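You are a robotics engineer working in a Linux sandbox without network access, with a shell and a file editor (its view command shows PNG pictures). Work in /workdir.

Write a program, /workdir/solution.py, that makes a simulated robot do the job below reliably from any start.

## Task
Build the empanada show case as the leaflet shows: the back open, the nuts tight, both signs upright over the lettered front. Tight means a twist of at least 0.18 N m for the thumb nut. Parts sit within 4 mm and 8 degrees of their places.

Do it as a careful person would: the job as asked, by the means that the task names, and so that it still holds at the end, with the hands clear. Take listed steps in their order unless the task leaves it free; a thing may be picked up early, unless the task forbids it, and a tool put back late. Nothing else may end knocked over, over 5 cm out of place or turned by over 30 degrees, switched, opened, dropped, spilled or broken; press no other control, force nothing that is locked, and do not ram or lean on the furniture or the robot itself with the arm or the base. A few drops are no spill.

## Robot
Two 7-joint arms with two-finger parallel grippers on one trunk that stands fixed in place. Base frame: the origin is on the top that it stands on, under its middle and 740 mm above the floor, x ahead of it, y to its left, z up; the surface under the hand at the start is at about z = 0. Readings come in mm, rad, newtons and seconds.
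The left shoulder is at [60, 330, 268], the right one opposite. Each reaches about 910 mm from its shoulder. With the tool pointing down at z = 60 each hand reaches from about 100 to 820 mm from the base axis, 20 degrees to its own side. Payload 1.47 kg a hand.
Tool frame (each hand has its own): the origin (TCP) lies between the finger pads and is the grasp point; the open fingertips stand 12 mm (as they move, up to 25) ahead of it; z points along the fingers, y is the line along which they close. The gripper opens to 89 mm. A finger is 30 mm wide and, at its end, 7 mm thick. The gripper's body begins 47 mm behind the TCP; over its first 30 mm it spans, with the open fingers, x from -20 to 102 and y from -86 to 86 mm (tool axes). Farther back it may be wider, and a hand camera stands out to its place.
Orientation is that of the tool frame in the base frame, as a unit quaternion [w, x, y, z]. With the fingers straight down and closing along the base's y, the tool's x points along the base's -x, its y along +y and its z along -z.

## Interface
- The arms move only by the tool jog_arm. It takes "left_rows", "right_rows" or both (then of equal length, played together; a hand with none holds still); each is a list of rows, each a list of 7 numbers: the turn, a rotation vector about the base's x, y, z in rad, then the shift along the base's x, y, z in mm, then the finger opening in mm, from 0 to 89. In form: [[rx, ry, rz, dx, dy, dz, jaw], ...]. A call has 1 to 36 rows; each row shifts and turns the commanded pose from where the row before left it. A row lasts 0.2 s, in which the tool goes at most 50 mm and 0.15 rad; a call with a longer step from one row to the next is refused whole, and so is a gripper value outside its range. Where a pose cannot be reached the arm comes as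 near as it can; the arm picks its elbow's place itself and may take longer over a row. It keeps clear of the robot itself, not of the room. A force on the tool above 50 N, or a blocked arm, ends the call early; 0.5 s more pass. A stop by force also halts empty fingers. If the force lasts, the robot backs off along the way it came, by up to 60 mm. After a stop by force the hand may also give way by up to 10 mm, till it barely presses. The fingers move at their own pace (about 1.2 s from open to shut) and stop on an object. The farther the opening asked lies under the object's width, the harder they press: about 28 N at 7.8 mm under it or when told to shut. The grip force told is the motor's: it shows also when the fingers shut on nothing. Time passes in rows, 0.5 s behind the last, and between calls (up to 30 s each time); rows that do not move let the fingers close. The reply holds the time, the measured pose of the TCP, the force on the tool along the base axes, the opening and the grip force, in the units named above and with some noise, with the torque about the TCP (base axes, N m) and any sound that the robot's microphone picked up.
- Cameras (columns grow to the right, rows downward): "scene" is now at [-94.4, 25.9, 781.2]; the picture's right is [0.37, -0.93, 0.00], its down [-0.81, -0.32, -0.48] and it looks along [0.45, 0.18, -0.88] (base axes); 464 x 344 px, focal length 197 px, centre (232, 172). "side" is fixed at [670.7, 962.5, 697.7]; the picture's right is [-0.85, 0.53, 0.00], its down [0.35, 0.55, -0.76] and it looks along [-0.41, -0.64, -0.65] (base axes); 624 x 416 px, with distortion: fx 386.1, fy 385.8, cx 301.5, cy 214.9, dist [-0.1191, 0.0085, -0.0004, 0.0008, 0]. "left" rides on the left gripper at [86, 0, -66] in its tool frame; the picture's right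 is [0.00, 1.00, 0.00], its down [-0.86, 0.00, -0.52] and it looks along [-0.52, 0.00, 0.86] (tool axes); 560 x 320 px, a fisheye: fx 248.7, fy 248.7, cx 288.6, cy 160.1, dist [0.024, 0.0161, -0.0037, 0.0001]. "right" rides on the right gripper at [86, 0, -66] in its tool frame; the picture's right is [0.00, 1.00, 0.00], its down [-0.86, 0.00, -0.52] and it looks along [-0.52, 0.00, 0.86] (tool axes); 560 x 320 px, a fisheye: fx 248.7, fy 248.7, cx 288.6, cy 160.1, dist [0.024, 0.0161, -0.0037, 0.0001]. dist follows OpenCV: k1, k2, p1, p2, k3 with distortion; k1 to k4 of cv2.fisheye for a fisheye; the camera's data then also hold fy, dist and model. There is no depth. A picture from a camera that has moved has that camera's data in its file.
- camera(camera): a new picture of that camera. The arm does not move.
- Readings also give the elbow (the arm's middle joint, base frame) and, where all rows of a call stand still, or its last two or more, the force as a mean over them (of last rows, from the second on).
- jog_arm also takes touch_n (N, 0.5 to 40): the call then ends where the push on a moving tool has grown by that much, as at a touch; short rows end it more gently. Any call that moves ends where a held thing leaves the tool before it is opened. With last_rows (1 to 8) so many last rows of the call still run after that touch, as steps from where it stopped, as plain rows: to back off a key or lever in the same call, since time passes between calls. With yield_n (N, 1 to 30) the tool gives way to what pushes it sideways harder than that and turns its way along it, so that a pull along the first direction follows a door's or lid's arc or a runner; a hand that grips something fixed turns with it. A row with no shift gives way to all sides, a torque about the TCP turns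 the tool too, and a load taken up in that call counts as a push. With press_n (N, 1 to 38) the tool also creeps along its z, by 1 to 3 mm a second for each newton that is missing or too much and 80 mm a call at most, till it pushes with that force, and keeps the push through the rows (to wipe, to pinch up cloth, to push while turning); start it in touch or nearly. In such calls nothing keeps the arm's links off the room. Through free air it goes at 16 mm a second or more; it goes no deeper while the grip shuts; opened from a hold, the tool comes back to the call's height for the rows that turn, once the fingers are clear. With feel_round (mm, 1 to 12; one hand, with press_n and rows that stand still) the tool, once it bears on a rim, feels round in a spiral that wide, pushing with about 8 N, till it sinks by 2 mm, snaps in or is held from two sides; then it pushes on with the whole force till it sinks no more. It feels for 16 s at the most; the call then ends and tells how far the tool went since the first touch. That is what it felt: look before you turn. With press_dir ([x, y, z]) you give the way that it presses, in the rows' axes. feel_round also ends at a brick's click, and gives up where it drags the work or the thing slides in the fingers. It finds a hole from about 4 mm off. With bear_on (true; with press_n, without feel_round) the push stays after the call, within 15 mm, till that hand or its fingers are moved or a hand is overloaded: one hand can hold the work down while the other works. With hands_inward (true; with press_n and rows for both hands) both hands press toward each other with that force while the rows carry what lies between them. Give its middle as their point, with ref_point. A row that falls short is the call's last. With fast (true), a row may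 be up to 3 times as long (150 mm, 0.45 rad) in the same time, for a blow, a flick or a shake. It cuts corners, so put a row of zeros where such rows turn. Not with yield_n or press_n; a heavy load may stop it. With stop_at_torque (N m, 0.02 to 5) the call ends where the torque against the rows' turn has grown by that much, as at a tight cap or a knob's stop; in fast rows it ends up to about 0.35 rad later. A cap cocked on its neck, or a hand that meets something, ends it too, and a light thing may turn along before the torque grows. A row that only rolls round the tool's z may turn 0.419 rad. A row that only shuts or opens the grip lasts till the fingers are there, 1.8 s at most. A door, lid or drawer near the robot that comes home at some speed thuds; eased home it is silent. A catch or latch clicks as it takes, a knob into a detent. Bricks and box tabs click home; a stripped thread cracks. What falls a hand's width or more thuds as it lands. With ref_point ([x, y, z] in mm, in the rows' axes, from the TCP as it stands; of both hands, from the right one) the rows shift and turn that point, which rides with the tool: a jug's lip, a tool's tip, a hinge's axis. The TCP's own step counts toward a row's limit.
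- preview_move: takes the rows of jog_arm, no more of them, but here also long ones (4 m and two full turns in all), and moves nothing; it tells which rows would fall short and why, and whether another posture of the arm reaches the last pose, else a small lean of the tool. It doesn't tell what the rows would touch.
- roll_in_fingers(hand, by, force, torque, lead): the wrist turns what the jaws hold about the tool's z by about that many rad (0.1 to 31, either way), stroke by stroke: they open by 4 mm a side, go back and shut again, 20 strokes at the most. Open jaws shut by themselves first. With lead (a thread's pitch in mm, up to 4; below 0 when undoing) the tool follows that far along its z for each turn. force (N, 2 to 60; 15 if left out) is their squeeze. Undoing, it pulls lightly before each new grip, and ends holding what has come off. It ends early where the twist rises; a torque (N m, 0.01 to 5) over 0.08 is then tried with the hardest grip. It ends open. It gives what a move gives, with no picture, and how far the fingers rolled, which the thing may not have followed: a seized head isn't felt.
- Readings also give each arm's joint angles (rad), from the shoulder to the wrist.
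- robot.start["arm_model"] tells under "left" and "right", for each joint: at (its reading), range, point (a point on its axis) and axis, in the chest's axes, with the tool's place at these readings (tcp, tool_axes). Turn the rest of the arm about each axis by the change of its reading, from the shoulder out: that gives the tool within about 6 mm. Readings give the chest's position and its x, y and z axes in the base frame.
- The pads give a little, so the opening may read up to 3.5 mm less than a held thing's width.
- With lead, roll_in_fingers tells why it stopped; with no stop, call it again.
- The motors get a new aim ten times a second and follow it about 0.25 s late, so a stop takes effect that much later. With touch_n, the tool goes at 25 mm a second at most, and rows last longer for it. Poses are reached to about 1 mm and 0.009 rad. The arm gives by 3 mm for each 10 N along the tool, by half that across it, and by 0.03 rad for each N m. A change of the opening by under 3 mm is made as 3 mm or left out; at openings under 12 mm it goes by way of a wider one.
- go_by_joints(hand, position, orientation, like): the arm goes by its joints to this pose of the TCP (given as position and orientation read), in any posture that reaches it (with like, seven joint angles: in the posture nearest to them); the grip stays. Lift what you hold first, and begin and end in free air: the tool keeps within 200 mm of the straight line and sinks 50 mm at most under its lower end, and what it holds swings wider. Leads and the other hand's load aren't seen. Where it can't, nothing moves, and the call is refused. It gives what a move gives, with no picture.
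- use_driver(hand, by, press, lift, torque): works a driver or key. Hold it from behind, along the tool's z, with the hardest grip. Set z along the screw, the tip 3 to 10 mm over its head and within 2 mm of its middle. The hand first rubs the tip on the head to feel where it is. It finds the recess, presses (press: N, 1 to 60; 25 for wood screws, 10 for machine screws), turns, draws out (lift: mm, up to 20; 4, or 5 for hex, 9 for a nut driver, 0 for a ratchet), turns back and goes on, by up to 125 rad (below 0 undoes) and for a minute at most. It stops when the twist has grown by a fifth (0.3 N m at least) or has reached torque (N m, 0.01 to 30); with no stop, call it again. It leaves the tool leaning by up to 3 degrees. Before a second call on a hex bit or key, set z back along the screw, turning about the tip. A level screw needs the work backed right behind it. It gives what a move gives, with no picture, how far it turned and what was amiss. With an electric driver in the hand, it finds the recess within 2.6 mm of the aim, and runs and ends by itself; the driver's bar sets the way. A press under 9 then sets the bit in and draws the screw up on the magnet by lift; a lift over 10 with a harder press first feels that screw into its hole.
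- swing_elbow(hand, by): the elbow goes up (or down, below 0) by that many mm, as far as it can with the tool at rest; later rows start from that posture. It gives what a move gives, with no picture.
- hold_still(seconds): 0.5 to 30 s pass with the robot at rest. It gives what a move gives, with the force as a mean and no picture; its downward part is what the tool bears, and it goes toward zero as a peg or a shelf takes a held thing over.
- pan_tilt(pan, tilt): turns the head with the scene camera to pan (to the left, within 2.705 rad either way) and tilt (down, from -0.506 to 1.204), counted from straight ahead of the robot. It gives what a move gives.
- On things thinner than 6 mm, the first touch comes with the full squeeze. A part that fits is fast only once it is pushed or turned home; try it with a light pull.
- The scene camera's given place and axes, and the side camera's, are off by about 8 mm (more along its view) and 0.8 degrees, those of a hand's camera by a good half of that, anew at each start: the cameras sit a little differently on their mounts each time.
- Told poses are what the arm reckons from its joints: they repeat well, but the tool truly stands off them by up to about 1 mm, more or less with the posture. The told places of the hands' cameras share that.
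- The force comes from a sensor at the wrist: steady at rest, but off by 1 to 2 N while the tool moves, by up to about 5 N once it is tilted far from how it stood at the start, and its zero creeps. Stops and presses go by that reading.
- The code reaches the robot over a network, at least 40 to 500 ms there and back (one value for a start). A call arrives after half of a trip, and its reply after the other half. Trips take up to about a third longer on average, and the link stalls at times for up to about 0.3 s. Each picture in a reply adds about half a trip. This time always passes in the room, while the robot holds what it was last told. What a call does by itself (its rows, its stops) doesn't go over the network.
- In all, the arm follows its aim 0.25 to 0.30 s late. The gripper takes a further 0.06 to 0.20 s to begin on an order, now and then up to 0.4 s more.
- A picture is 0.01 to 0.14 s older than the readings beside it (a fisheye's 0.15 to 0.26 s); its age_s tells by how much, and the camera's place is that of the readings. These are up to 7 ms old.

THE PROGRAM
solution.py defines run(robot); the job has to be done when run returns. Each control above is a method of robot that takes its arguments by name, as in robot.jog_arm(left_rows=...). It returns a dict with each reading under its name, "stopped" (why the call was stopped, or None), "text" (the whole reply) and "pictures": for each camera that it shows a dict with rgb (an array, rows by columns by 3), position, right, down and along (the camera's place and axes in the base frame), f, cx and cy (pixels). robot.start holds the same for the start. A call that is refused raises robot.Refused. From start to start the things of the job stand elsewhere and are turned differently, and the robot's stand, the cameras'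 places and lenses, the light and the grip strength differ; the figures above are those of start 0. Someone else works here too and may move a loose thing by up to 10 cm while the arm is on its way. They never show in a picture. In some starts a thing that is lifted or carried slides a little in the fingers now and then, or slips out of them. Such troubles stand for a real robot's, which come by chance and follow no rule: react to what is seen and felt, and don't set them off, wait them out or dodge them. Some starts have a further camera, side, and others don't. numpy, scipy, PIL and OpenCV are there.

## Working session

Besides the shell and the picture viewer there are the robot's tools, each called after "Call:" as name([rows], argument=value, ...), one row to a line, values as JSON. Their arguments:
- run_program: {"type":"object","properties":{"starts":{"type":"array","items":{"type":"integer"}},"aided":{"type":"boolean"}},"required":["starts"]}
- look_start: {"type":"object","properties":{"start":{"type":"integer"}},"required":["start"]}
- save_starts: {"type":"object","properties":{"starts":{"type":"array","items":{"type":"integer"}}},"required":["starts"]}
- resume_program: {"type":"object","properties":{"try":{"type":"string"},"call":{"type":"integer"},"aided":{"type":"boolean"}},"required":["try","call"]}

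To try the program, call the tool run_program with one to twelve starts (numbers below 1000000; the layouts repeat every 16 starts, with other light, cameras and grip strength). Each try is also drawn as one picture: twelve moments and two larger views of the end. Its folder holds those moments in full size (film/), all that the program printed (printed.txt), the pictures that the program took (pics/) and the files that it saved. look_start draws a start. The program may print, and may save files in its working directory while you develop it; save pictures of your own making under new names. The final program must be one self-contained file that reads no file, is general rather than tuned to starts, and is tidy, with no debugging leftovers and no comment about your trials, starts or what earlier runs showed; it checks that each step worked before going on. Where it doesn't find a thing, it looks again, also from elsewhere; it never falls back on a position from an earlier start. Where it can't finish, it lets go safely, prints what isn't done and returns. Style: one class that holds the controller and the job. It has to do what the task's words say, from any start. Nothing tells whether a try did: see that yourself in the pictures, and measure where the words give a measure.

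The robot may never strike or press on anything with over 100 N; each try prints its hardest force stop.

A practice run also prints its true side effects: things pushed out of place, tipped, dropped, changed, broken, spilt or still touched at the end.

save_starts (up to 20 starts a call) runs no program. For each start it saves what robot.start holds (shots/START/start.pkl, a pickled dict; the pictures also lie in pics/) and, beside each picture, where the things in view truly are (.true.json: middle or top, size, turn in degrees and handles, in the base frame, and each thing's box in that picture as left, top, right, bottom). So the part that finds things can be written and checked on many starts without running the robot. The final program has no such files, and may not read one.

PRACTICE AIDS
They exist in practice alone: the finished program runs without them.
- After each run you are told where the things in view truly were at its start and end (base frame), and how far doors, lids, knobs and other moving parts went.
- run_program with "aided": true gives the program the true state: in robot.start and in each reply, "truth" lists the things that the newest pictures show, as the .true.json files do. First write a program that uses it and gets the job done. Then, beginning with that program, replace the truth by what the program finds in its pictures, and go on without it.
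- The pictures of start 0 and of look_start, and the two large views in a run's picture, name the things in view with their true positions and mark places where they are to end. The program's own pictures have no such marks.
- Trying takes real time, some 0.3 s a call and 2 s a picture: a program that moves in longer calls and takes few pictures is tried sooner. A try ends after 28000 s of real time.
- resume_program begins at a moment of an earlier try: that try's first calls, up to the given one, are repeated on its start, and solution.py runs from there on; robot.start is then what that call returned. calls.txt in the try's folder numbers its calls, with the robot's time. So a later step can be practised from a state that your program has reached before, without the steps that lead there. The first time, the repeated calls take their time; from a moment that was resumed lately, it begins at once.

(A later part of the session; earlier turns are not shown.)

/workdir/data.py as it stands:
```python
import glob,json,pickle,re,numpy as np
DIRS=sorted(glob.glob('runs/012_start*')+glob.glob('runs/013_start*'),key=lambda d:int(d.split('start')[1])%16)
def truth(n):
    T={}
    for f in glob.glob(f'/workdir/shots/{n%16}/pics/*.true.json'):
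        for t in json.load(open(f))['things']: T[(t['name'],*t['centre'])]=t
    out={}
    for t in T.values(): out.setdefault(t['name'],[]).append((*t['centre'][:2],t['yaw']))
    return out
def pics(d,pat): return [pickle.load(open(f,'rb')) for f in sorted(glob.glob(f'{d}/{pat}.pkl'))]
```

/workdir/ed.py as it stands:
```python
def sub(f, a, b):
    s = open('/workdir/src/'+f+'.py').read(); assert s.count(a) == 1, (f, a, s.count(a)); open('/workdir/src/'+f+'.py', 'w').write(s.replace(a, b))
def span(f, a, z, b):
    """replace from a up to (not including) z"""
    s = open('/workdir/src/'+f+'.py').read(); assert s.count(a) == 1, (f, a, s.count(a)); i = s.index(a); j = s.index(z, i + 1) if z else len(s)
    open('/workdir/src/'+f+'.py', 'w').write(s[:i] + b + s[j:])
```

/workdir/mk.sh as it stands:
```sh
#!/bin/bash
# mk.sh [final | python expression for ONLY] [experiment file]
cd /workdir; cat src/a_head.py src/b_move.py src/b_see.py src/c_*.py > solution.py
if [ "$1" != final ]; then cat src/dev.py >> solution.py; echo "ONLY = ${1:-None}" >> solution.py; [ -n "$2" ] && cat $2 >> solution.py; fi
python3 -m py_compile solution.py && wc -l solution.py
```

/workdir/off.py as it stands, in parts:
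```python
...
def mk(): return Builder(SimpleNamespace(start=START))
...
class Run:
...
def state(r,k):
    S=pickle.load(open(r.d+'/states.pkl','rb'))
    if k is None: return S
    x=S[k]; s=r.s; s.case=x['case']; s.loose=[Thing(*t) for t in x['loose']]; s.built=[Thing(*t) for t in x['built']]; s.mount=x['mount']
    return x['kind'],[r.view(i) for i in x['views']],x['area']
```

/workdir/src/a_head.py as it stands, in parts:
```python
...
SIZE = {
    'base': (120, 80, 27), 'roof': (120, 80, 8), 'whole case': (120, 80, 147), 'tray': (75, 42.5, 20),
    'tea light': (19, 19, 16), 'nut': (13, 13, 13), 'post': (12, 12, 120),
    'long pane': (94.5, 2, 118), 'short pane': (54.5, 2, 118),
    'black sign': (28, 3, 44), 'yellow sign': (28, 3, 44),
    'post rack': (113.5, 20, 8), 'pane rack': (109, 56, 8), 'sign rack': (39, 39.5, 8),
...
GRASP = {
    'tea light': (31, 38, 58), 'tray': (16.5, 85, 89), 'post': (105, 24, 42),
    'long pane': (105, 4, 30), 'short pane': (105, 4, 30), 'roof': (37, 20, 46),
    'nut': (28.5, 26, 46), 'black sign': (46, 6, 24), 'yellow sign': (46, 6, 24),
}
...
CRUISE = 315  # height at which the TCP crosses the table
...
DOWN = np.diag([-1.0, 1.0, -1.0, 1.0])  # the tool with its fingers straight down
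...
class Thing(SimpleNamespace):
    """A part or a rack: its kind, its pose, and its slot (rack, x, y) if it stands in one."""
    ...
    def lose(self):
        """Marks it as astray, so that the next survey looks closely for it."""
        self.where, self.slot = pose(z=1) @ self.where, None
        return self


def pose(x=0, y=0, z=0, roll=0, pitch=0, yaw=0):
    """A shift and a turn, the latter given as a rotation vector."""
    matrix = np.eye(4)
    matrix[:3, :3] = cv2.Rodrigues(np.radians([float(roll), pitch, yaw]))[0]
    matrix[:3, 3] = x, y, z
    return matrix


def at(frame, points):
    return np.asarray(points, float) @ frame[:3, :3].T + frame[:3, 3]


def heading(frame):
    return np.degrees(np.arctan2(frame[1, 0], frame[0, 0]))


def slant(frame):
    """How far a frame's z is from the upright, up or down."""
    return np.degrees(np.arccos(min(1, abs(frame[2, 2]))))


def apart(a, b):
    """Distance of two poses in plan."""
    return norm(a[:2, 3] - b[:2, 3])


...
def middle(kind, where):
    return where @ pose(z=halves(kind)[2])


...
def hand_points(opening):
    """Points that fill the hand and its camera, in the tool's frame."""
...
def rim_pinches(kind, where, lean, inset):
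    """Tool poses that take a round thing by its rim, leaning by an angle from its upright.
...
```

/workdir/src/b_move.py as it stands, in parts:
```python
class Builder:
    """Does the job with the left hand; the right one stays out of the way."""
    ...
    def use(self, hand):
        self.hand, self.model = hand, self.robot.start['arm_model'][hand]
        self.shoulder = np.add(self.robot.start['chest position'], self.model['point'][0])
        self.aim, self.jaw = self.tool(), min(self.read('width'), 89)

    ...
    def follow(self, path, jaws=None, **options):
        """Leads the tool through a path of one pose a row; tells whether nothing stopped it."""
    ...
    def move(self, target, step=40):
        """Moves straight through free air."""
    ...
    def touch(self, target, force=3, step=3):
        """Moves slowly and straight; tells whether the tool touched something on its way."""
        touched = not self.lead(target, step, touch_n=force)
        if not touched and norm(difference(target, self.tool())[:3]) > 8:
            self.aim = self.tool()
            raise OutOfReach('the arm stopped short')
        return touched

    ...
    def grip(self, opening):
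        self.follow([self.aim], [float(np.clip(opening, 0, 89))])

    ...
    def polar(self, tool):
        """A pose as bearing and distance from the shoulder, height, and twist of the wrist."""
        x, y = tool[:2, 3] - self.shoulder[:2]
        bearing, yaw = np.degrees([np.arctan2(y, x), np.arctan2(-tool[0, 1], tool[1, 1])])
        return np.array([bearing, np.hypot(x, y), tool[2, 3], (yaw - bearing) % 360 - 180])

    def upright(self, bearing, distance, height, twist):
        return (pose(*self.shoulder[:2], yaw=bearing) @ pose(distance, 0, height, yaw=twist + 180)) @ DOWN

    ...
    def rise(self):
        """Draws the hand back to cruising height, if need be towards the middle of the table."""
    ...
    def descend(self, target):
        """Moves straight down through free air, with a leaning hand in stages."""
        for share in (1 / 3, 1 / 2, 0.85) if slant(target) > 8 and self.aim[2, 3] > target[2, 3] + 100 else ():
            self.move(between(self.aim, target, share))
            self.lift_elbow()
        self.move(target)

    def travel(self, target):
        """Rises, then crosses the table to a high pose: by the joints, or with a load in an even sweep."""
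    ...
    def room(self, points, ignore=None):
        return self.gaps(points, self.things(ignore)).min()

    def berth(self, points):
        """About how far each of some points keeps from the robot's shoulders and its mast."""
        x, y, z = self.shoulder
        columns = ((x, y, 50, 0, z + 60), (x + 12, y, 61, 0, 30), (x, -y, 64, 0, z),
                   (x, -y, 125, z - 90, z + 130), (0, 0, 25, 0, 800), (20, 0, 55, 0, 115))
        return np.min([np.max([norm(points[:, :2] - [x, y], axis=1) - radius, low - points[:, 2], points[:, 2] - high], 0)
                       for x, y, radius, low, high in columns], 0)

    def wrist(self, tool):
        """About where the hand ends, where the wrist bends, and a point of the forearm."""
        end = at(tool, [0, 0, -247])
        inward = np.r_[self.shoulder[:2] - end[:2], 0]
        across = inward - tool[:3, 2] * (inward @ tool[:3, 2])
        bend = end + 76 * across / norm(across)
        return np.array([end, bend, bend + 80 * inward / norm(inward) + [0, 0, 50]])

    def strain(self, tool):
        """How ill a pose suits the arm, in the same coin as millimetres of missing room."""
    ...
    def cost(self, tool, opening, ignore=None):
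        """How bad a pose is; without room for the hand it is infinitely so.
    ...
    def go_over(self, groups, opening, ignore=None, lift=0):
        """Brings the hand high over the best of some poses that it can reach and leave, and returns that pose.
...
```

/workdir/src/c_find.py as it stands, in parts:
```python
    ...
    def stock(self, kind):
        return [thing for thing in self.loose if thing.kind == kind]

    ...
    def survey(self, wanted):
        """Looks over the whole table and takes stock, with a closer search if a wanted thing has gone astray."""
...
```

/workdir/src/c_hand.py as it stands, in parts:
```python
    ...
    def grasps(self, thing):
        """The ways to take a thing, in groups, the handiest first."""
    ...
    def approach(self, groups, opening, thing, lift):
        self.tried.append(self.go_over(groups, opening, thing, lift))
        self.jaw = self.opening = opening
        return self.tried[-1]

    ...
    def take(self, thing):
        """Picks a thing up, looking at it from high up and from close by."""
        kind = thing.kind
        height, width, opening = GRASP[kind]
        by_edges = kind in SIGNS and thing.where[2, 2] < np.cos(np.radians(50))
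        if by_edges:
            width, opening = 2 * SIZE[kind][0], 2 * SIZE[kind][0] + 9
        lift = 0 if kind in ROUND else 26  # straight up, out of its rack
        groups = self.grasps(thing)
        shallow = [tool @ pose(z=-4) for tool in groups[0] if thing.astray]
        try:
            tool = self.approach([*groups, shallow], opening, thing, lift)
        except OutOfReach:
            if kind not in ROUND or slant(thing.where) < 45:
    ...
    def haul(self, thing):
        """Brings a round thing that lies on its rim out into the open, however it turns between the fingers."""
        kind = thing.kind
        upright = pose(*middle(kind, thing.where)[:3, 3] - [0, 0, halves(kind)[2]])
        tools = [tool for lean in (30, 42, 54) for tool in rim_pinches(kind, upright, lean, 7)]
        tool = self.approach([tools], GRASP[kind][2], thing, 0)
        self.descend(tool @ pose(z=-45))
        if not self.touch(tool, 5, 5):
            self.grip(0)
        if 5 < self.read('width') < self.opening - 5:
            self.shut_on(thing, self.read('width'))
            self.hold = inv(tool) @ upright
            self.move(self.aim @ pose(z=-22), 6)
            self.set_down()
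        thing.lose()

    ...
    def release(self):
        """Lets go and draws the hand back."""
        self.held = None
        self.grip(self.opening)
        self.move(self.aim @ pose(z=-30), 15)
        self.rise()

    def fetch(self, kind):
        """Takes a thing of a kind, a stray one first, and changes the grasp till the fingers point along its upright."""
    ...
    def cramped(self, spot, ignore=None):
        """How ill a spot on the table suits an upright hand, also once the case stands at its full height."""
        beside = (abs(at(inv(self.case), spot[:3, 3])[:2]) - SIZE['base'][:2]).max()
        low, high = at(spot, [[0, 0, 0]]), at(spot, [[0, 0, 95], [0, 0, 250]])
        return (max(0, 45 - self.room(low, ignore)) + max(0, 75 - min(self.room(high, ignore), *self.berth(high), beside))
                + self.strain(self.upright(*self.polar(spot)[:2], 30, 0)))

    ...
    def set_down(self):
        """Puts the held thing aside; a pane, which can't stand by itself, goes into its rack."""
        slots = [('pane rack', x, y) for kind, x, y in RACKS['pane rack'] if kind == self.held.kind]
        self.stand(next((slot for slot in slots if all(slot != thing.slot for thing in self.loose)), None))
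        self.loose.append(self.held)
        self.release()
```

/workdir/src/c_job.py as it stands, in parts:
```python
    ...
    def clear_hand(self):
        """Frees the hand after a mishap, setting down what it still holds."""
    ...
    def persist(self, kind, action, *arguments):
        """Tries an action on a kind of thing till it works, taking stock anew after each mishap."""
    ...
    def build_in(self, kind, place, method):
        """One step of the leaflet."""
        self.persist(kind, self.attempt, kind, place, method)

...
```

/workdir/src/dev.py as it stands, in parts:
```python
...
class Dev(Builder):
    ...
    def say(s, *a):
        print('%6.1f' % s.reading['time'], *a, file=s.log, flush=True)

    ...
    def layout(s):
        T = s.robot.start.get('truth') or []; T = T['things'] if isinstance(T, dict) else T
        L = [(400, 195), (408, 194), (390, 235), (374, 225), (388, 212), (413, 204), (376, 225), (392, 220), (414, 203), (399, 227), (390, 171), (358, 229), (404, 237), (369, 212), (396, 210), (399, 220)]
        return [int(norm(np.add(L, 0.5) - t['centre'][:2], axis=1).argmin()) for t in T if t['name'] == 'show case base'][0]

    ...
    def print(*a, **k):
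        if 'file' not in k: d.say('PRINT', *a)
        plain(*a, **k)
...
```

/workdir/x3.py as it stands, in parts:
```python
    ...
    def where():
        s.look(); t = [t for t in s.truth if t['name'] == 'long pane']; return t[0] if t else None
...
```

```bash
cd /workdir; grep -H " END " runs/040_*/log.txt runs/039_*/log.txt runs/038_*/log.txt runs/035_*/log.txt | cut -c1-230; ./lg runs/040_start153/log.txt | grep -E "PRINT|=====|TILTED|stock nut|take nut|seek" | cut -c1-150 | head -50; wc -l runs/040_start153/calls.txt; nproc; uptime
```

```text
runs/040_start150/log.txt:2243.7 END wall 4375 {'go_by_joints': 435, 'hold_still': 260, 'camera': 331, 'jog_arm': 2921, 'preview_move': 38, 'swing_elbow': 20}
runs/040_start151/log.txt:2098.3 END wall 4318 {'go_by_joints': 371, 'hold_still': 241, 'camera': 303, 'jog_arm': 2650, 'preview_move': 28, 'swing_elbow': 6}
runs/040_start152/log.txt:1456.1 END wall 3006 {'jog_arm': 2041, 'go_by_joints': 216, 'hold_still': 186, 'camera': 248, 'preview_move': 14}
runs/040_start153/log.txt:2496.9 END wall 5000 {'jog_arm': 1836, 'go_by_joints': 655, 'hold_still': 264, 'camera': 372, 'preview_move': 1313, 'swing_elbow': 8}
runs/040_start154/log.txt:1875.8 END wall 3784 {'go_by_joints': 213, 'jog_arm': 2735, 'hold_still': 229, 'camera': 274, 'preview_move': 36, 'swing_elbow': 2}
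runs/040_start155/log.txt:1661.6 END wall 3458 {'jog_arm': 2390, 'go_by_joints': 224, 'hold_still': 221, 'camera': 267, 'preview_move': 22, 'swing_elbow': 9}
runs/040_start156/log.txt:1522.9 END wall 3343 {'jog_arm': 2290, 'go_by_joints': 240, 'hold_still': 213, 'camera': 249, 'preview_move': 16}
runs/040_start157/log.txt:2129.9 END wall 4264 {'go_by_joints': 293, 'jog_arm': 2907, 'hold_still': 310, 'camera': 348, 'preview_move': 44, 'swing_elbow': 15}
runs/040_start158/log.txt:1652.3 END wall 2773 {'go_by_joints': 774, 'hold_still': 261, 'camera': 402, 'jog_arm': 724, 'preview_move': 62, 'swing_elbow': 8}
runs/040_start159/log.txt:1898.1 END wall 3821 {'jog_arm': 2712, 'go_by_joints': 252, 'hold_still': 233, 'camera': 281, 'preview_move': 38, 'swing_elbow': 5}
runs/040_start160/log.txt: 722.0 END wall 1432 {'jog_arm': 553, 'go_by_joints': 333, 'hold_still': 134, 'camera': 223, 'preview_move': 6, 'swing_elbow': 9}
runs/040_start162/log.txt: 922.1 END wall 1748 {'go_by_joints': 261, 'hold_still': 167, 'camera': 246, 'jog_arm': 839, 'preview_move': 9, 'swing_elbow': 13}
runs/039_start136/log.txt: 716.1 END wall 1262 {'jog_arm': 417, 'go_by_joints': 231, 'hold_still': 101, 'camera': 137, 'preview_move': 8, 'swing_elbow': 12}
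runs/039_start137/log.txt:1048.0 END wall 1748 {'jog_arm': 570, 'go_by_joints': 328, 'hold_still': 150, 'camera': 218, 'preview_move': 10, 'swing_elbow': 3}
runs/039_start138/log.txt:1017.4 END wall 1702 {'jog_arm': 655, 'go_by_joints': 329, 'hold_still': 133, 'camera': 197, 'preview_move': 6, 'swing_elbow': 18}
runs/039_start139/log.txt:1491.9 END wall 2374 {'jog_arm': 761, 'go_by_joints': 482, 'hold_still': 235, 'camera': 322, 'preview_move': 17, 'swing_elbow': 9}
runs/039_start140/log.txt:1285.7 END wall 2127 {'go_by_joints': 501, 'hold_still': 186, 'camera': 284, 'jog_arm': 464, 'preview_move': 1, 'swing_elbow': 10}
runs/039_start141/log.txt: 746.1 END wall 1326 {'go_by_joints': 240, 'hold_still': 113, 'camera': 165, 'jog_arm': 453, 'preview_move': 14}
runs/039_start142/log.txt: 385.8 END wall 636 {'jog_arm': 150, 'go_by_joints': 136, 'hold_still': 50, 'camera': 90, 'preview_move': 1}
runs/039_start143/log.txt:1184.1 END wall 1882 {'jog_arm': 536, 'go_by_joints': 431, 'hold_still': 196, 'camera': 286, 'preview_move': 7}
runs/039_start144/log.txt: 232.2 END wall 461 {'jog_arm': 118, 'go_by_joints': 79, 'hold_still': 29, 'camera': 53, 'preview_move': 0, 'swing_elbow': 1}
runs/039_start145/log.txt: 582.8 END wall 1150 {'jog_arm': 318, 'go_by_joints': 196, 'hold_still': 69, 'camera': 108, 'preview_move': 7, 'swing_elbow': 2}
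runs/039_start146/log.txt:1220.7 END wall 1940 {'jog_arm': 526, 'go_by_joints': 497, 'hold_still': 175, 'camera': 244, 'preview_move': 6}
runs/039_start148/log.txt: 391.2 END wall 815 {'go_by_joints': 148, 'jog_arm': 189, 'hold_still': 49, 'camera': 76, 'preview_move': 1}
runs/038_start124/log.txt: 848.1 END wall 1526 {'jog_arm': 573, 'go_by_joints': 246, 'hold_still': 99, 'camera': 188, 'preview_move': 6}
runs/038_start125/log.txt:1132.5 END wall 1658 {'go_by_joints': 397, 'jog_arm': 541, 'hold_still': 151, 'camera': 251, 'preview_move': 12, 'swing_elbow': 1}
runs/038_start126/log.txt:1702.8 END wall 2902 {'go_by_joints': 512, 'jog_arm': 1253, 'hold_still': 229, 'camera': 305, 'preview_move': 14, 'swing_elbow': 13}
runs/038_start128/log.txt: 963.1 END wall 1681 {'jog_arm': 590, 'go_by_joints': 345, 'hold_still': 145, 'camera': 206, 'preview_move': 12}
runs/038_start129/log.txt:1305.3 END wall 2057 {'jog_arm': 1044, 'go_by_joints': 301, 'hold_still': 179, 'camera': 272, 'preview_move': 10, 'swing_elbow': 5}
runs/038_start130/log.txt:1155.3 END wall 1981 {'go_by_joints': 343, 'hold_still': 187, 'camera': 294, 'jog_arm': 824, 'preview_move': 9, 'swing_elbow': 1}
runs/038_start131/log.txt:1117.6 END wall 1655 {'jog_arm': 423, 'go_by_joints': 372, 'hold_still': 157, 'camera': 277, 'preview_move': 15, 'swing_elbow': 8}
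runs/038_start132/log.txt:1096.6 END wall 1837 {'jog_arm': 497, 'go_by_joints': 381, 'hold_still': 153, 'camera': 296, 'preview_move': 6, 'swing_elbow': 0}
runs/038_start133/log.txt:1292.9 END wall 2323 {'jog_arm': 1161, 'go_by_joints': 331, 'hold_still': 178, 'camera': 274, 'preview_move': 12, 'swing_elbow': 5}
runs/038_start134/log.txt: 721.4 END wall 1217 {'jog_arm': 280, 'go_by_joints': 271, 'hold_still': 119, 'camera': 227, 'preview_move': 3}
runs/038_start135/log.txt: 736.1 END wall 1343 {'go_by_joints': 278, 'jog_arm': 323, 'hold_still': 104, 'camera': 223, 'preview_move': 8}
runs/035_start112/log.txt:2057.0 END wall 4195 {'jog_arm': 2350, 'go_by_joints': 294, 'hold_still': 274, 'camera': 306, 'preview_move': 30}
runs/035_start113/log.txt:1649.7 END wall 3489 {'go_by_joints': 202, 'jog_arm': 2064, 'hold_still': 202, 'camera': 228, 'preview_move': 16}
runs/035_start114/log.txt:1720.3 END wall 3681 {'go_by_joints': 188, 'jog_arm': 2135, 'hold_still': 180, 'camera': 226, 'preview_move': 17}
runs/035_start115/log.txt:1769.0 END wall 3660 {'jog_arm': 2116, 'go_by_joints': 224, 'hold_still': 198, 'camera': 247, 'preview_move': 27}
runs/035_start116/log.txt:1540.2 END wall 3410 {'jog_arm': 1983, 'go_by_joints': 221, 'hold_still': 158, 'camera': 184, 'preview_move': 20}
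runs/035_start117/log.txt:1821.2 END wall 3756 {'go_by_joints': 297, 'hold_still': 159, 'camera': 213, 'jog_arm': 2194, 'preview_move': 21}
runs/035_start118/log.txt:1509.0 END wall 3220 {'go_by_joints': 193, 'jog_arm': 1987, 'hold_still': 160, 'camera': 180, 'preview_move': 17}
runs/035_start119/log.txt:1793.3 END wall 3701 {'jog_arm': 2028, 'go_by_joints': 306, 'hold_still': 185, 'camera': 243, 'preview_move': 21}
runs/035_start120/log.txt:1527.7 END wall 3332 {'jog_arm': 1955, 'go_by_joints': 218, 'hold_still': 147, 'camera': 181, 'preview_move': 14}
runs/035_start121/log.txt:1577.3 END wall 3361 {'go_by_joints': 208, 'jog_arm': 2028, 'hold_still': 147, 'camera': 187, 'preview_move': 19}
runs/035_start122/log.txt:1611.2 END wall 3485 {'jog_arm': 2120, 'go_by_joints': 168, 'hold_still': 151, 'camera': 204, 'preview_move': 17}
runs/035_start123/log.txt:1551.4 END wall 3493 {'go_by_joints': 146, 'jog_arm': 2157, 'hold_still': 166, 'camera': 187, 'preview_move': 16}
 5.2 ===== tea light [-28. 0.]
 142.5 ===== tea light [28. 0.]
 196.7 ===== tray [0. 0.]
 206.6 PRINT tray: the tray is not where it was
 296.0 take nut [257.4 307.6 0. ] slant 0 
 366.1 take nut [138.8 188.9 0. ] slant 0 
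 433.5 take nut [197.3 293. 0. ] slant 0 
 498.6 take nut [126.9 250.4 0. ] slant 0 
 539.6 PRINT nut: the nut left the fingers
 575.0 seek nut [260.7 142.3 285.7]
 617.1 stock nut [299.7 -1.3 6.5] z axis [-0. -0. 1.] 
 617.1 stock nut [298.6 -91.7 6.5] z axis [0. 0. 1.] 
 617.1 stock nut [359.8 25.9 6.5] z axis [0. 0. 1.] 
 617.1 stock nut [154.6 314.8 6.5] z axis [0. 0. 1.] 
 617.1 TILTED thumb nut [151.0,312.0,13.0] case [-43.1 -258. 13. ] 90 [-3.0,29.0]
 617.1 take nut [154.6 314.8 0. ] slant 0 
 642.1 PRINT nut: the nut is not where it was
 680.8 TILTED thumb nut [151.0,312.0,13.0] case [-43.2 -258. 13. ] 90 [-3.0,29.0]
 680.8 take nut [154.4 315.1 0. ] slant 0 
 712.9 PRINT nut: the fingers missed the nut
 756.1 TILTED thumb nut [151.0,314.0,13.0] case [-44.9 -258.3 13. ] 90 [-3.0,29.0]
 756.1 take nut [152.8 319.2 0. ] slant 0 
 790.0 PRINT nut: the arm could not reach
 793.7 take nut [145.4 316.7 0. ] slant 0 
 817.5 PRINT nut: the arm could not reach
 856.6 take nut [145.4 316.7 0. ] slant 0 
 883.5 PRINT nut: the arm could not reach
 924.5 ===== post [102. -62.]
 972.2 ===== post [102. 62.]
1025.6 ===== post [-102. 62.]
1075.0 ===== post [-102. -62.]
1117.6 PRINT post: the post left the fingers
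1157.2 seek post [300.1 -150.8 151.5]
1202.4 TILTED thumb nut [151.0,314.0,13.0] case [-45.1 -258.3 13. ] 90 [-3.0,29.0]
1263.2 ===== long pane [0. -62.]
1333.7 ===== short pane [-102. 0.]
1405.3 ===== short pane [102. 0.]
1478.7 ===== roof [0. 0.]
1526.3 ===== nut [102. -62.]
1526.3 take nut [359.8 25.7 0. ] slant 0 
1672.7 ===== nut [102. 62.]
1672.7 take nut [299.6 -1.3 0. ] slant 0 
1861.4 ===== nut [-102. 62.]
1861.4 take nut [152.7 319. 0. ] slant 0 
1883.0 PRINT nut: the arm could not reach
1924.0 take nut [152.7 319. 0. ] slant 0 
1948.2 PRINT nut: the arm could not reach
1989.0 take nut [152.7 319. 0. ] slant 0 
2005.6 PRINT nut: the arm could not reach
2046.3 take nut [152.7 319. 0. ] slant 0 
1867 runs/040_start153/calls.txt
2
 09:31:41 up 17:23,  0 users,  load average: 0.02, 0.17, 0.23
```

```bash
cd /workdir; cat > t19.py <<'EOF'
from off import *
s=mk()
def old(s,tool):
    reach = norm(s.wrist(tool)[1] - s.shoulder); twist = abs(s.polar(tool)[3])
    return max(0, 165 - reach) + max(0, reach - 630) * 2 + max(0, twist - 140) + 40 * (twist > 165)
for z in (30,113,200,315,400):
    print(z,*['%d:%.0f/%.0f'%(d,old(s,s.upright(0,d,z,0)),s.strain(s.upright(0,d,z,0))) for d in (60,100,140,180,220,260,300,400,500,600,680)])
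for lean in (-54,-30,30,54):
  for z in (30,113):
    print('lean',lean,z,*['%d:%.0f/%.0f'%(d,old(s,t),s.strain(t)) for d in (90,140,180,220,260,300,400,500,600,680) for t in [s.upright(0,d,z,0)@pose(pitch=lean)]], (s.upright(0,300,z,0)@pose(pitch=lean))[:3,2])
r=Run('040_start153'); S=state(r,None); print(len(S))
kind,V,area=state(r,0); s=r.s; print([(t.kind,t.where[:2,3]) for t in s.loose])
s.loose=[t for t in s.loose if apart(t.where,pose(151,312))>20]; s.aim=pose(400,300,315)@DOWN
up=pose(151,312,6.5)
for lean in (30,42,54,60):
    T=rim_pinches('nut',up,lean,7); C=sorted((s.cost(t,46),k) for k,t in enumerate(T))
    print(lean,'low %.1f'%at(T[0],hand_points(46))[:,2].min(),'cam z %.0f'%at(T[0],[86,0,-66])[2],*['%.0f %s tw%.0f'%(c,T[k][:3,2],s.polar(T[k])[3]) for c,k in C[:3]])
EOF
python3 t19.py; ./lg runs/040_start153/log.txt | awk '$1+0>617 && $1+0<800' | grep -E "chose|take|PRINT|out of" | cut -c1-220
```

```text
30 60:147/147 100:139/139 140:100/100 180:61/61 220:21/21 260:0/0 300:0/0 400:0/0 500:0/0 600:0/0 680:0/0
113 60:72/72 100:70/70 140:53/53 180:26/26 220:0/0 260:0/0 300:0/0 400:0/0 500:0/0 600:0/0 680:0/0
200 60:0/0 100:0/0 140:0/0 180:0/0 220:0/0 260:0/0 300:0/0 400:0/0 500:0/0 600:0/0 680:0/0
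315 60:0/0 100:0/0 140:0/0 180:0/0 220:0/0 260:0/0 300:0/0 400:0/0 500:0/0 600:0/0 680:84/84
400 60:0/0 100:0/0 140:0/0 180:0/0 220:0/0 260:0/0 300:0/0 400:0/0 500:0/0 600:33/33 680:166/166
lean -54 30 90:0/0 140:0/0 180:0/0 220:0/0 260:0/0 300:0/0 400:0/0 500:52/52 600:252/252 680:411/411 [-0.81  0.   -0.59]
lean -54 113 90:0/0 140:0/0 180:0/0 220:0/0 260:0/0 300:0/0 400:0/0 500:54/54 600:254/254 680:414/414 [-0.81  0.   -0.59]
lean -30 30 90:17/17 140:0/0 180:0/0 220:0/0 260:0/0 300:0/0 400:0/0 500:0/0 600:56/56 680:216/216 [-0.5   0.   -0.87]
lean -30 113 90:0/0 140:0/0 180:0/0 220:0/0 260:0/0 300:0/0 400:0/0 500:0/0 600:70/70 680:228/228 [-0.5   0.   -0.87]
lean 30 30 90:130/130 140:86/86 180:102/118 220:96/161 260:71/126 300:38/88 400:0/39 500:0/29 600:0/18 680:0/9 [ 0.5  -0.   -0.87]
lean 30 113 90:63/63 140:111/111 180:142/142 220:128/128 260:91/91 300:52/60 400:0/17 500:0/14 600:0/7 680:0/0 [ 0.5  -0.   -0.87]
lean 54 30 90:93/93 140:130/130 180:125/166 220:9/28 260:10/141 300:1/118 400:0/91 500:0/74 600:0/60 680:0/49 [ 0.81 -0.   -0.59]
lean 54 113 90:82/82 140:111/111 180:108/108 220:90/90 260:92/198 300:75/164 400:0/72 500:0/60 600:0/50 680:0/41 [ 0.81 -0.   -0.59]
1
[('roof', array([442.13, 542.16])), ('pane rack', array([192.24, 528.22])), ('post rack', array([ 188.81, -143.1 ])), ('sign rack', array([207.17, 104.71])), ('nut', array([299.64,  -1.27])), ('nut', array([298.54, -91.73])), ('nut', array([359.84,  25.72])), ('nut', array([152.74, 319.02])), ('long pane', array([233.19, 546.86])), ('short pane', array([210.88, 487.26])), ('short pane', array([132.64, 550.53])), ('yellow sign', array([231.05, 107.33])), ('black sign', array([183.47, 102.64]))]
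30 low -1.1 cam z 40 inf [ 0.5   0.   -0.87] tw-166 inf [ 0.48  0.13 -0.87] tw-148 inf [ 0.43  0.25 -0.87] tw-131
42 low -11.1 cam z 14 inf [ 0.67  0.   -0.74] tw-166 inf [ 0.65  0.17 -0.74] tw-148 inf [ 0.58  0.33 -0.74] tw-130
54 low -38.4 cam z -12 inf [ 0.81  0.   -0.59] tw-166 inf [ 0.78  0.21 -0.59] tw-147 inf [ 0.7   0.4  -0.59] tw-129
60 low -51.2 cam z -25 inf [ 0.87  0.   -0.5 ] tw-166 inf [ 0.84  0.22 -0.5 ] tw-147 inf [ 0.75  0.43 -0.5 ] tw-129
 617.1 take nut [154.6 314.8 0. ] slant 0 
 632.1 chose [164.5 314.8 31.2] slant 30 twist 8 room 28 berth 7 strain 2
 642.1 PRINT nut: the nut is not where it was
 680.8 take nut [154.4 315.1 0. ] slant 0 
 697.3 chose [163.9 312.5 31.2] slant 30 twist -5 room 28 berth 10 strain 1
 712.9 PRINT nut: the fingers missed the nut
 716.0 8 [159.8 312.6 39.1] tw-5 e557 [0.208,-0.417,0.007,3.072,-0.023,1.009,-0.028] w 45.9 F [0.8 -0.4 -0.1] T [0.02,0.15,0.05] left hand out of reach,approached as far as the arm can: row 1 (row 1: the arm would meet t
 717.1 8 [159.9 312.6 39.1] tw-5 e557 [0.208,-0.415,0.007,3.07,-0.023,1.009,-0.028] w 45.9 F [0.8 -0.1 -0.1] T [-0.02,0.14,0.08] left hand out of reach,approached as far as the arm can: row 1 (row 1: the arm would meet t
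 718.4 8 [159.9 312.5 39.1] tw-5 e557 [0.208,-0.415,0.007,3.07,-0.023,1.009,-0.028] w 45.9 F [0.6 -0.1 0. ] T [-0.03,0.11,0.07] left hand out of reach,approached as far as the arm can: row 1 (row 1: the arm would meet th
 756.1 take nut [152.8 319.2 0. ] slant 0 
 773.2 chose [162.7 319.2 31.2] slant 30 twist 6 room 28 berth 6 strain 4
 787.4 5 t5 [168.1 317.4 51.9] tw7 e537 [-0.545,-0.555,0.744,3.021,0.41,1.145,-0.269] w 45.9 F [0.4 0.1 0.1] T [-0.04,0.09,0.07] left hand out of reach,approached as far as the arm can: row 1 (row 1: the arm would meet t
 788.6 5 t5 [168.2 317.4 51.9] tw7 e537 [-0.545,-0.557,0.744,3.021,0.41,1.145,-0.269] w 45.9 F [0.6 0. 0.2] T [-0.03,0.1,0.07] left hand out of reach,approached as far as the arm can: row 1 (row 1: the arm would meet the
 790.0 5 t5 [168.2 317.4 51.9] tw7 e537 [-0.545,-0.557,0.744,3.021,0.41,1.145,-0.269] w 45.9 F [0.7 -0.3 -0.1] T [0.01,0.14,0.04] left hand out of reach,approached as far as the arm can: row 1 (row 1: the arm would meet 
 790.0 PRINT nut: the arm could not reach
 793.7 take nut [145.4 316.7 0. ] slant 0 
```

```bash
cd /workdir; python3 - <<'EOF'
from ed import *
sub('c_hand', "for lean in (30, 42, 54) for tool in rim_pinches(kind, upright, lean, 7)]", "for lean in (30, 42, 54) for tool in rim_pinches(kind, upright, -lean, 8)]")
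EOF
sed -i "s/rim_pinches('nut',up,lean,7)/rim_pinches('nut',up,-lean,8)/" t19.py; python3 t19.py | tail -4
```

```text
30 low 6.3 cam z 134 255 [-0.43 -0.25 -0.87] tw-139 263 [-0.25  0.43 -0.87] tw132 269 [-0.35  0.35 -0.87] tw147
42 low 5.8 cam z 140 234 [-0.58 -0.33 -0.74] tw-141 238 [-0.47  0.47 -0.74] tw148 241 [-0.33  0.58 -0.74] tw134
54 low 5.8 cam z 140 133 [-0.78  0.21 -0.59] tw176 234 [-0.7  -0.4  -0.59] tw-142 244 [-0.21  0.78 -0.59] tw121
60 low 5.9 cam z 138 126 [-0.84  0.22 -0.5 ] tw177 234 [-0.75 -0.43 -0.5 ] tw-143 247 [-0.22  0.84 -0.5 ] tw122
```

```bash
cd /workdir; python3 - <<'EOF'
from ed import *
span('c_hand', "        kind = thing.kind\n        upright = pose(*middle", "        self.descend(tool @ pose(z=-45))\n        if not self.touch(tool, 5, 5):\n            self.grip(0)", '''        kind = thing.kind
        upright = pose(*middle(kind, thing.where)[:3, 3] - [0, 0, SIZE[kind][0] - 3])
        tool = self.approach(self.grasps(Thing(kind, upright)), GRASP[kind][2], thing, 0)
''')
EOF
cat > t20.py <<'EOF'
from off import *
r=Run('040_start153'); kind,V,area=state(r,0); s=r.s
s.loose=[t for t in s.loose if apart(t.where,pose(151,312))>20]; s.aim=pose(400,300,315)@DOWN
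for xy in ((151,312),(145,350),(140,280),(120,260),(120,400)):
    up=pose(*xy,3); T=s.grasps(Thing('nut',up))[0]; C=sorted((s.cost(t,46),k) for k,t in enumerate(T))
    print(xy,*['| c%.0f s%.0f tw%.0f b%.0f st%.0f'%(c,slant(T[k]),s.polar(T[k])[3],s.berth(at(T[k],hand_points(46))).min(),s.strain(T[k])) for c,k in C[:7]])
EOF
python3 t20.py; ./lg runs/040_start153/log.txt | awk '$1+0>617 && $1+0<720' | grep -v " go_b\| prev" | cut -c1-330 | grep -v survey | tail -22
```

```text
(151, 312) | c38 s30 tw-3 b8 st4 | c48 s32 tw-4 b4 st0 | c57 s26 tw-4 b7 st23 | c58 s30 tw10 b3 st5 | c76 s22 tw-4 b7 st42 | c79 s26 tw10 b3 st24 | c101 s22 tw10 b2 st42
(145, 350) | c60 s30 tw2 b4 st9 | c81 s26 tw2 b3 st28 | c102 s22 tw2 b3 st47 | c143 s54 tw-179 b3 st79 | c173 s32 tw2 b0 st4 | c194 s30 tw15 b-2 st11 | c194 s30 tw-12 b-3 st11
(140, 280) | c35 s30 tw2 b9 st2 | c38 s30 tw-12 b8 st4 | c42 s32 tw2 b6 st0 | c48 s32 tw-12 b5 st0 | c54 s26 tw2 b9 st21 | c56 s26 tw-12 b8 st22 | c61 s30 tw15 b3 st5
(120, 260) | c39 s30 tw4 b8 st5 | c48 s32 tw-10 b7 st0 | c50 s32 tw4 b4 st0 | c58 s26 tw4 b7 st23 | c58 s30 tw-10 b11 st5 | c58 s26 tw-10 b10 st24 | c59 s30 tw-23 b4 st10
(120, 400) | c218 s30 tw-143 b-5 st22 | c223 s32 tw-142 b-7 st16 | c223 s42 tw-114 b-8 st3 | c226 s54 tw-116 b-8 st0 | c230 s42 tw119 b-9 st0 | c242 s26 tw-143 b-7 st39 | c252 s30 tw-59 b-8 st40
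 644.0 1 [173.9 312. 52.2] tw9 e557 w 45.9 F [0.9 -0.1 -0.2] T [-0.03,0.16,0.06]
 646.5 7 [254.1 312.7 314.8] tw5 e549 w 45.9 F [0.8 0.1 -0.1] T [-0.04,0.15,0.05]
 680.8 fit#133 base v66 q0.85 [398.2 226.4] d [0.1 0. 0. ] vs truth [-0.8 -0.6 -84. ] 0.4 z0 tilt 0/0
 680.8 TILTED thumb nut [151.0,312.0,13.0] case [-43.2 -258. 13. ] 90 [-3.0,29.0]
 680.8 stock roof[442. 542.] nut[300. -1.] nut[299. -92.] nut[360. 26.] nut[154. 315.] long pane short pane short pane post post post post yellow sign black sign
 680.8 take nut [154.4 315.1 0. ] slant 0 
 697.3 chose [163.9 312.5 31.2] slant 30 twist -5 room 28 berth 10 strain 1
 699.3 fit#148 nut v67 q0.68 [155.6 314.4] d [1.3 -0.7] vs truth [4.6 2.4 -6.5] 0.0 z-3 tilt 90/0
 701.6 3 [219.8 297.3 227.1] tw-3 e538 w 45.9 F [0.8 -0.5 -0.2] T [0.03,0.16,0.05]
 703.1 3 [199.2 303.1 139.7] tw-4 e541 w 45.9 F [0.7 -0.3 0.1] T [0.01,0.12,0.06]
 704.6 2 [180.4 307.8 65.4] tw-4 e555 w 45.9 F [0.4 0.1 -0.1] T [-0.04,0.09,0.08]
 705.8 1 [177.6 309.1 51.9] tw-5 e559 w 45.9 F [0.5 -0.4 -0.1] T [0.02,0.09,0.05]
 707.2 fit#149 nut v68 q0.36 [148. 315.6] d [-7.6 1.2] vs truth [-3. 3.6 -6.5] 0.0 z-3 tilt 90/0
 707.2 fit#150 nut v68 q0.31 [149.6 310.6] d [-6. -3.8] vs truth [-1.4 -1.4 -6.5] 0.0 z-3 tilt 90/180
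 709.1 1 [170. 309.8 52.2] tw-4 e556 w 45.9 F [0.8 -0.3 -0.2] T [0.01,0.15,0.06]
 711.1 5 t5 [157.7 313. 32. ] tw-5 e559 w 45.9 F [0.6 -0.5 -0.2] T [0.04,0.14,0.05]
 712.9 1 [157.7 312.9 32. ] tw-5 e559 w 16.7 F [0.6 -0.5 0. ] T [0.03,0.12,0.05]
 712.9 PRINT nut: the fingers missed the nut
 714.8 1 [157.7 312.9 32. ] tw-5 e559 w 45.9 F [0.7 -0.3 -0.2] T [0.0,0.13,0.06]
 716.0 8 [159.8 312.6 39.1] tw-5 e557 [0.208,-0.417,0.007,3.072,-0.023,1.009,-0.028] w 45.9 F [0.8 -0.4 -0.1] T [0.02,0.15,0.05] left hand out of reach,approached as far as the arm can: row 1 (row 1: the arm would meet the robot's body; short by 29.0 mm and 0.0 rad)
 717.1 8 [159.9 312.6 39.1] tw-5 e557 [0.208,-0.415,0.007,3.07,-0.023,1.009,-0.028] w 45.9 F [0.8 -0.1 -0.1] T [-0.02,0.14,0.08] left hand out of reach,approached as far as the arm can: row 1 (row 1: the arm would meet the robot's body; short by 36.0 mm and 0.0 rad)
 718.4 8 [159.9 312.5 39.1] tw-5 e557 [0.208,-0.415,0.007,3.07,-0.023,1.009,-0.028] w 45.9 F [0.6 -0.1 0. ] T [-0.03,0.11,0.07] left hand out of reach,approached as far as the arm can: row 1 (row 1: the arm would meet the robot's body; short by 36.0 mm and 0.0 rad)
```

```bash
cd /workdir; python3 - <<'EOF'
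from ed import *
sub('c_hand', '''            self.hold = inv(tool) @ upright
            self.move(self.aim @ pose(z=-22), 6)
''', '''            self.hold = inv(tool) @ upright
            self.rise()
''')
EOF
cat > x14.py <<'EOF'
WALL = 1450
def job(s):
    s.use('right'); s.travel(s.upright(-65, 470, CRUISE + 85, 35)); s.use('left')
    steps = list(Builder.steps(s)); n = s.layout(); rng = np.random.default_rng(n + 500)
    def back(kind):
        s.fetch(kind); s.set_down()
    def lay(xy):
        nut = min(s.stock('nut'), key=lambda t: s.cramped(t.where, t) + 99 * t.astray)
        s.grasps = lambda t: (rim_pinches('nut', t.where, -60, 5),)
        try: s.take(nut)
        finally: del s.grasps
        x, y = -s.hold[2, :2] / norm(s.hold[2, :2])
        rest = pose(z=13, roll=90 * y, pitch=-90 * x) @ pose(z=-6.5)
        if xy is None: s.set_down(); nut.lose(); return
        raised = pose(z=max(0, 1 - at(rest @ inv(s.hold), hand_points(26))[:, 2].min()))
        tool = s.go_over([[raised @ pose(*p, yaw=t) @ rest @ inv(s.hold) for t in range(0, 360, 10)] for p in xy if s.room(np.array([[*p, 10.]])) > 25], 46)
        s.descend(pose(z=45) @ tool)
        with suppress(OutOfReach): s.touch(pose(z=-20) @ tool, 2, 4)
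        s.loose.append(Thing('nut', s.aim @ s.hold).lose())
        with suppress(OutOfReach): s.release()
        s.clear_hand()
    if n in (7, 13, 9):
        for k in (3, 4, 5, 6): s.build_in(*steps[k])
    elif n in (14, 0):
        s.survey('long pane'); rack = s.stock('pane rack')[0].where; x, y = rack[:2, 3]
        kind = 'long pane'; s.persist(kind, s.fetch, kind)
        s.travel(pose(*((x - 60, y + 150) - s.aim[:2, 3])) @ s.aim); s.move(pose(z=-150) @ s.aim @ pose(roll=20.))
        s.drop = 0
        with suppress(Trouble): s.follow([s.aim] * 4)
        s.drop = None; s.clear_hand(); s.survey(kind); s.persist(kind, back, kind); print('OK', kind)
    else:
        s.survey('nut')
        for cycle in range(2):
            if s.reading['time'] > 450: break
            s.say('===== lay')
            if n % 2:
                lay([(158, 320), (148, 280), (160, 350), (175, 320)]); s.survey('nut')
            else:
                lay(None); s.survey('nut')
                for nut in [t for t in s.stock('nut') if slant(t.where) > 45][:1]:
                    want = heading(pose(yaw=np.degrees(np.arctan2(nut.where[1, 2], nut.where[0, 2])) + float(rng.choice([20, 35, 50, 70]))))
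                    s.cost = lambda tool, *a: Builder.cost(s, tool, *a) + abs((heading(tool) - want + 90) % 180 - 90) * 5 + abs(slant(tool) - 30) * 5 * (not s.held)
                    s.say('===== haul', nut.where[:3, 2], want)
                    try: s.haul(nut)
                    finally: del s.cost
                    s.clear_hand(); s.survey('nut')
            s.persist('nut', back, 'nut'); print('OK nut')
Dev.run = job
EOF
./mk.sh None x14.py
```

```text
1974 solution.py
```

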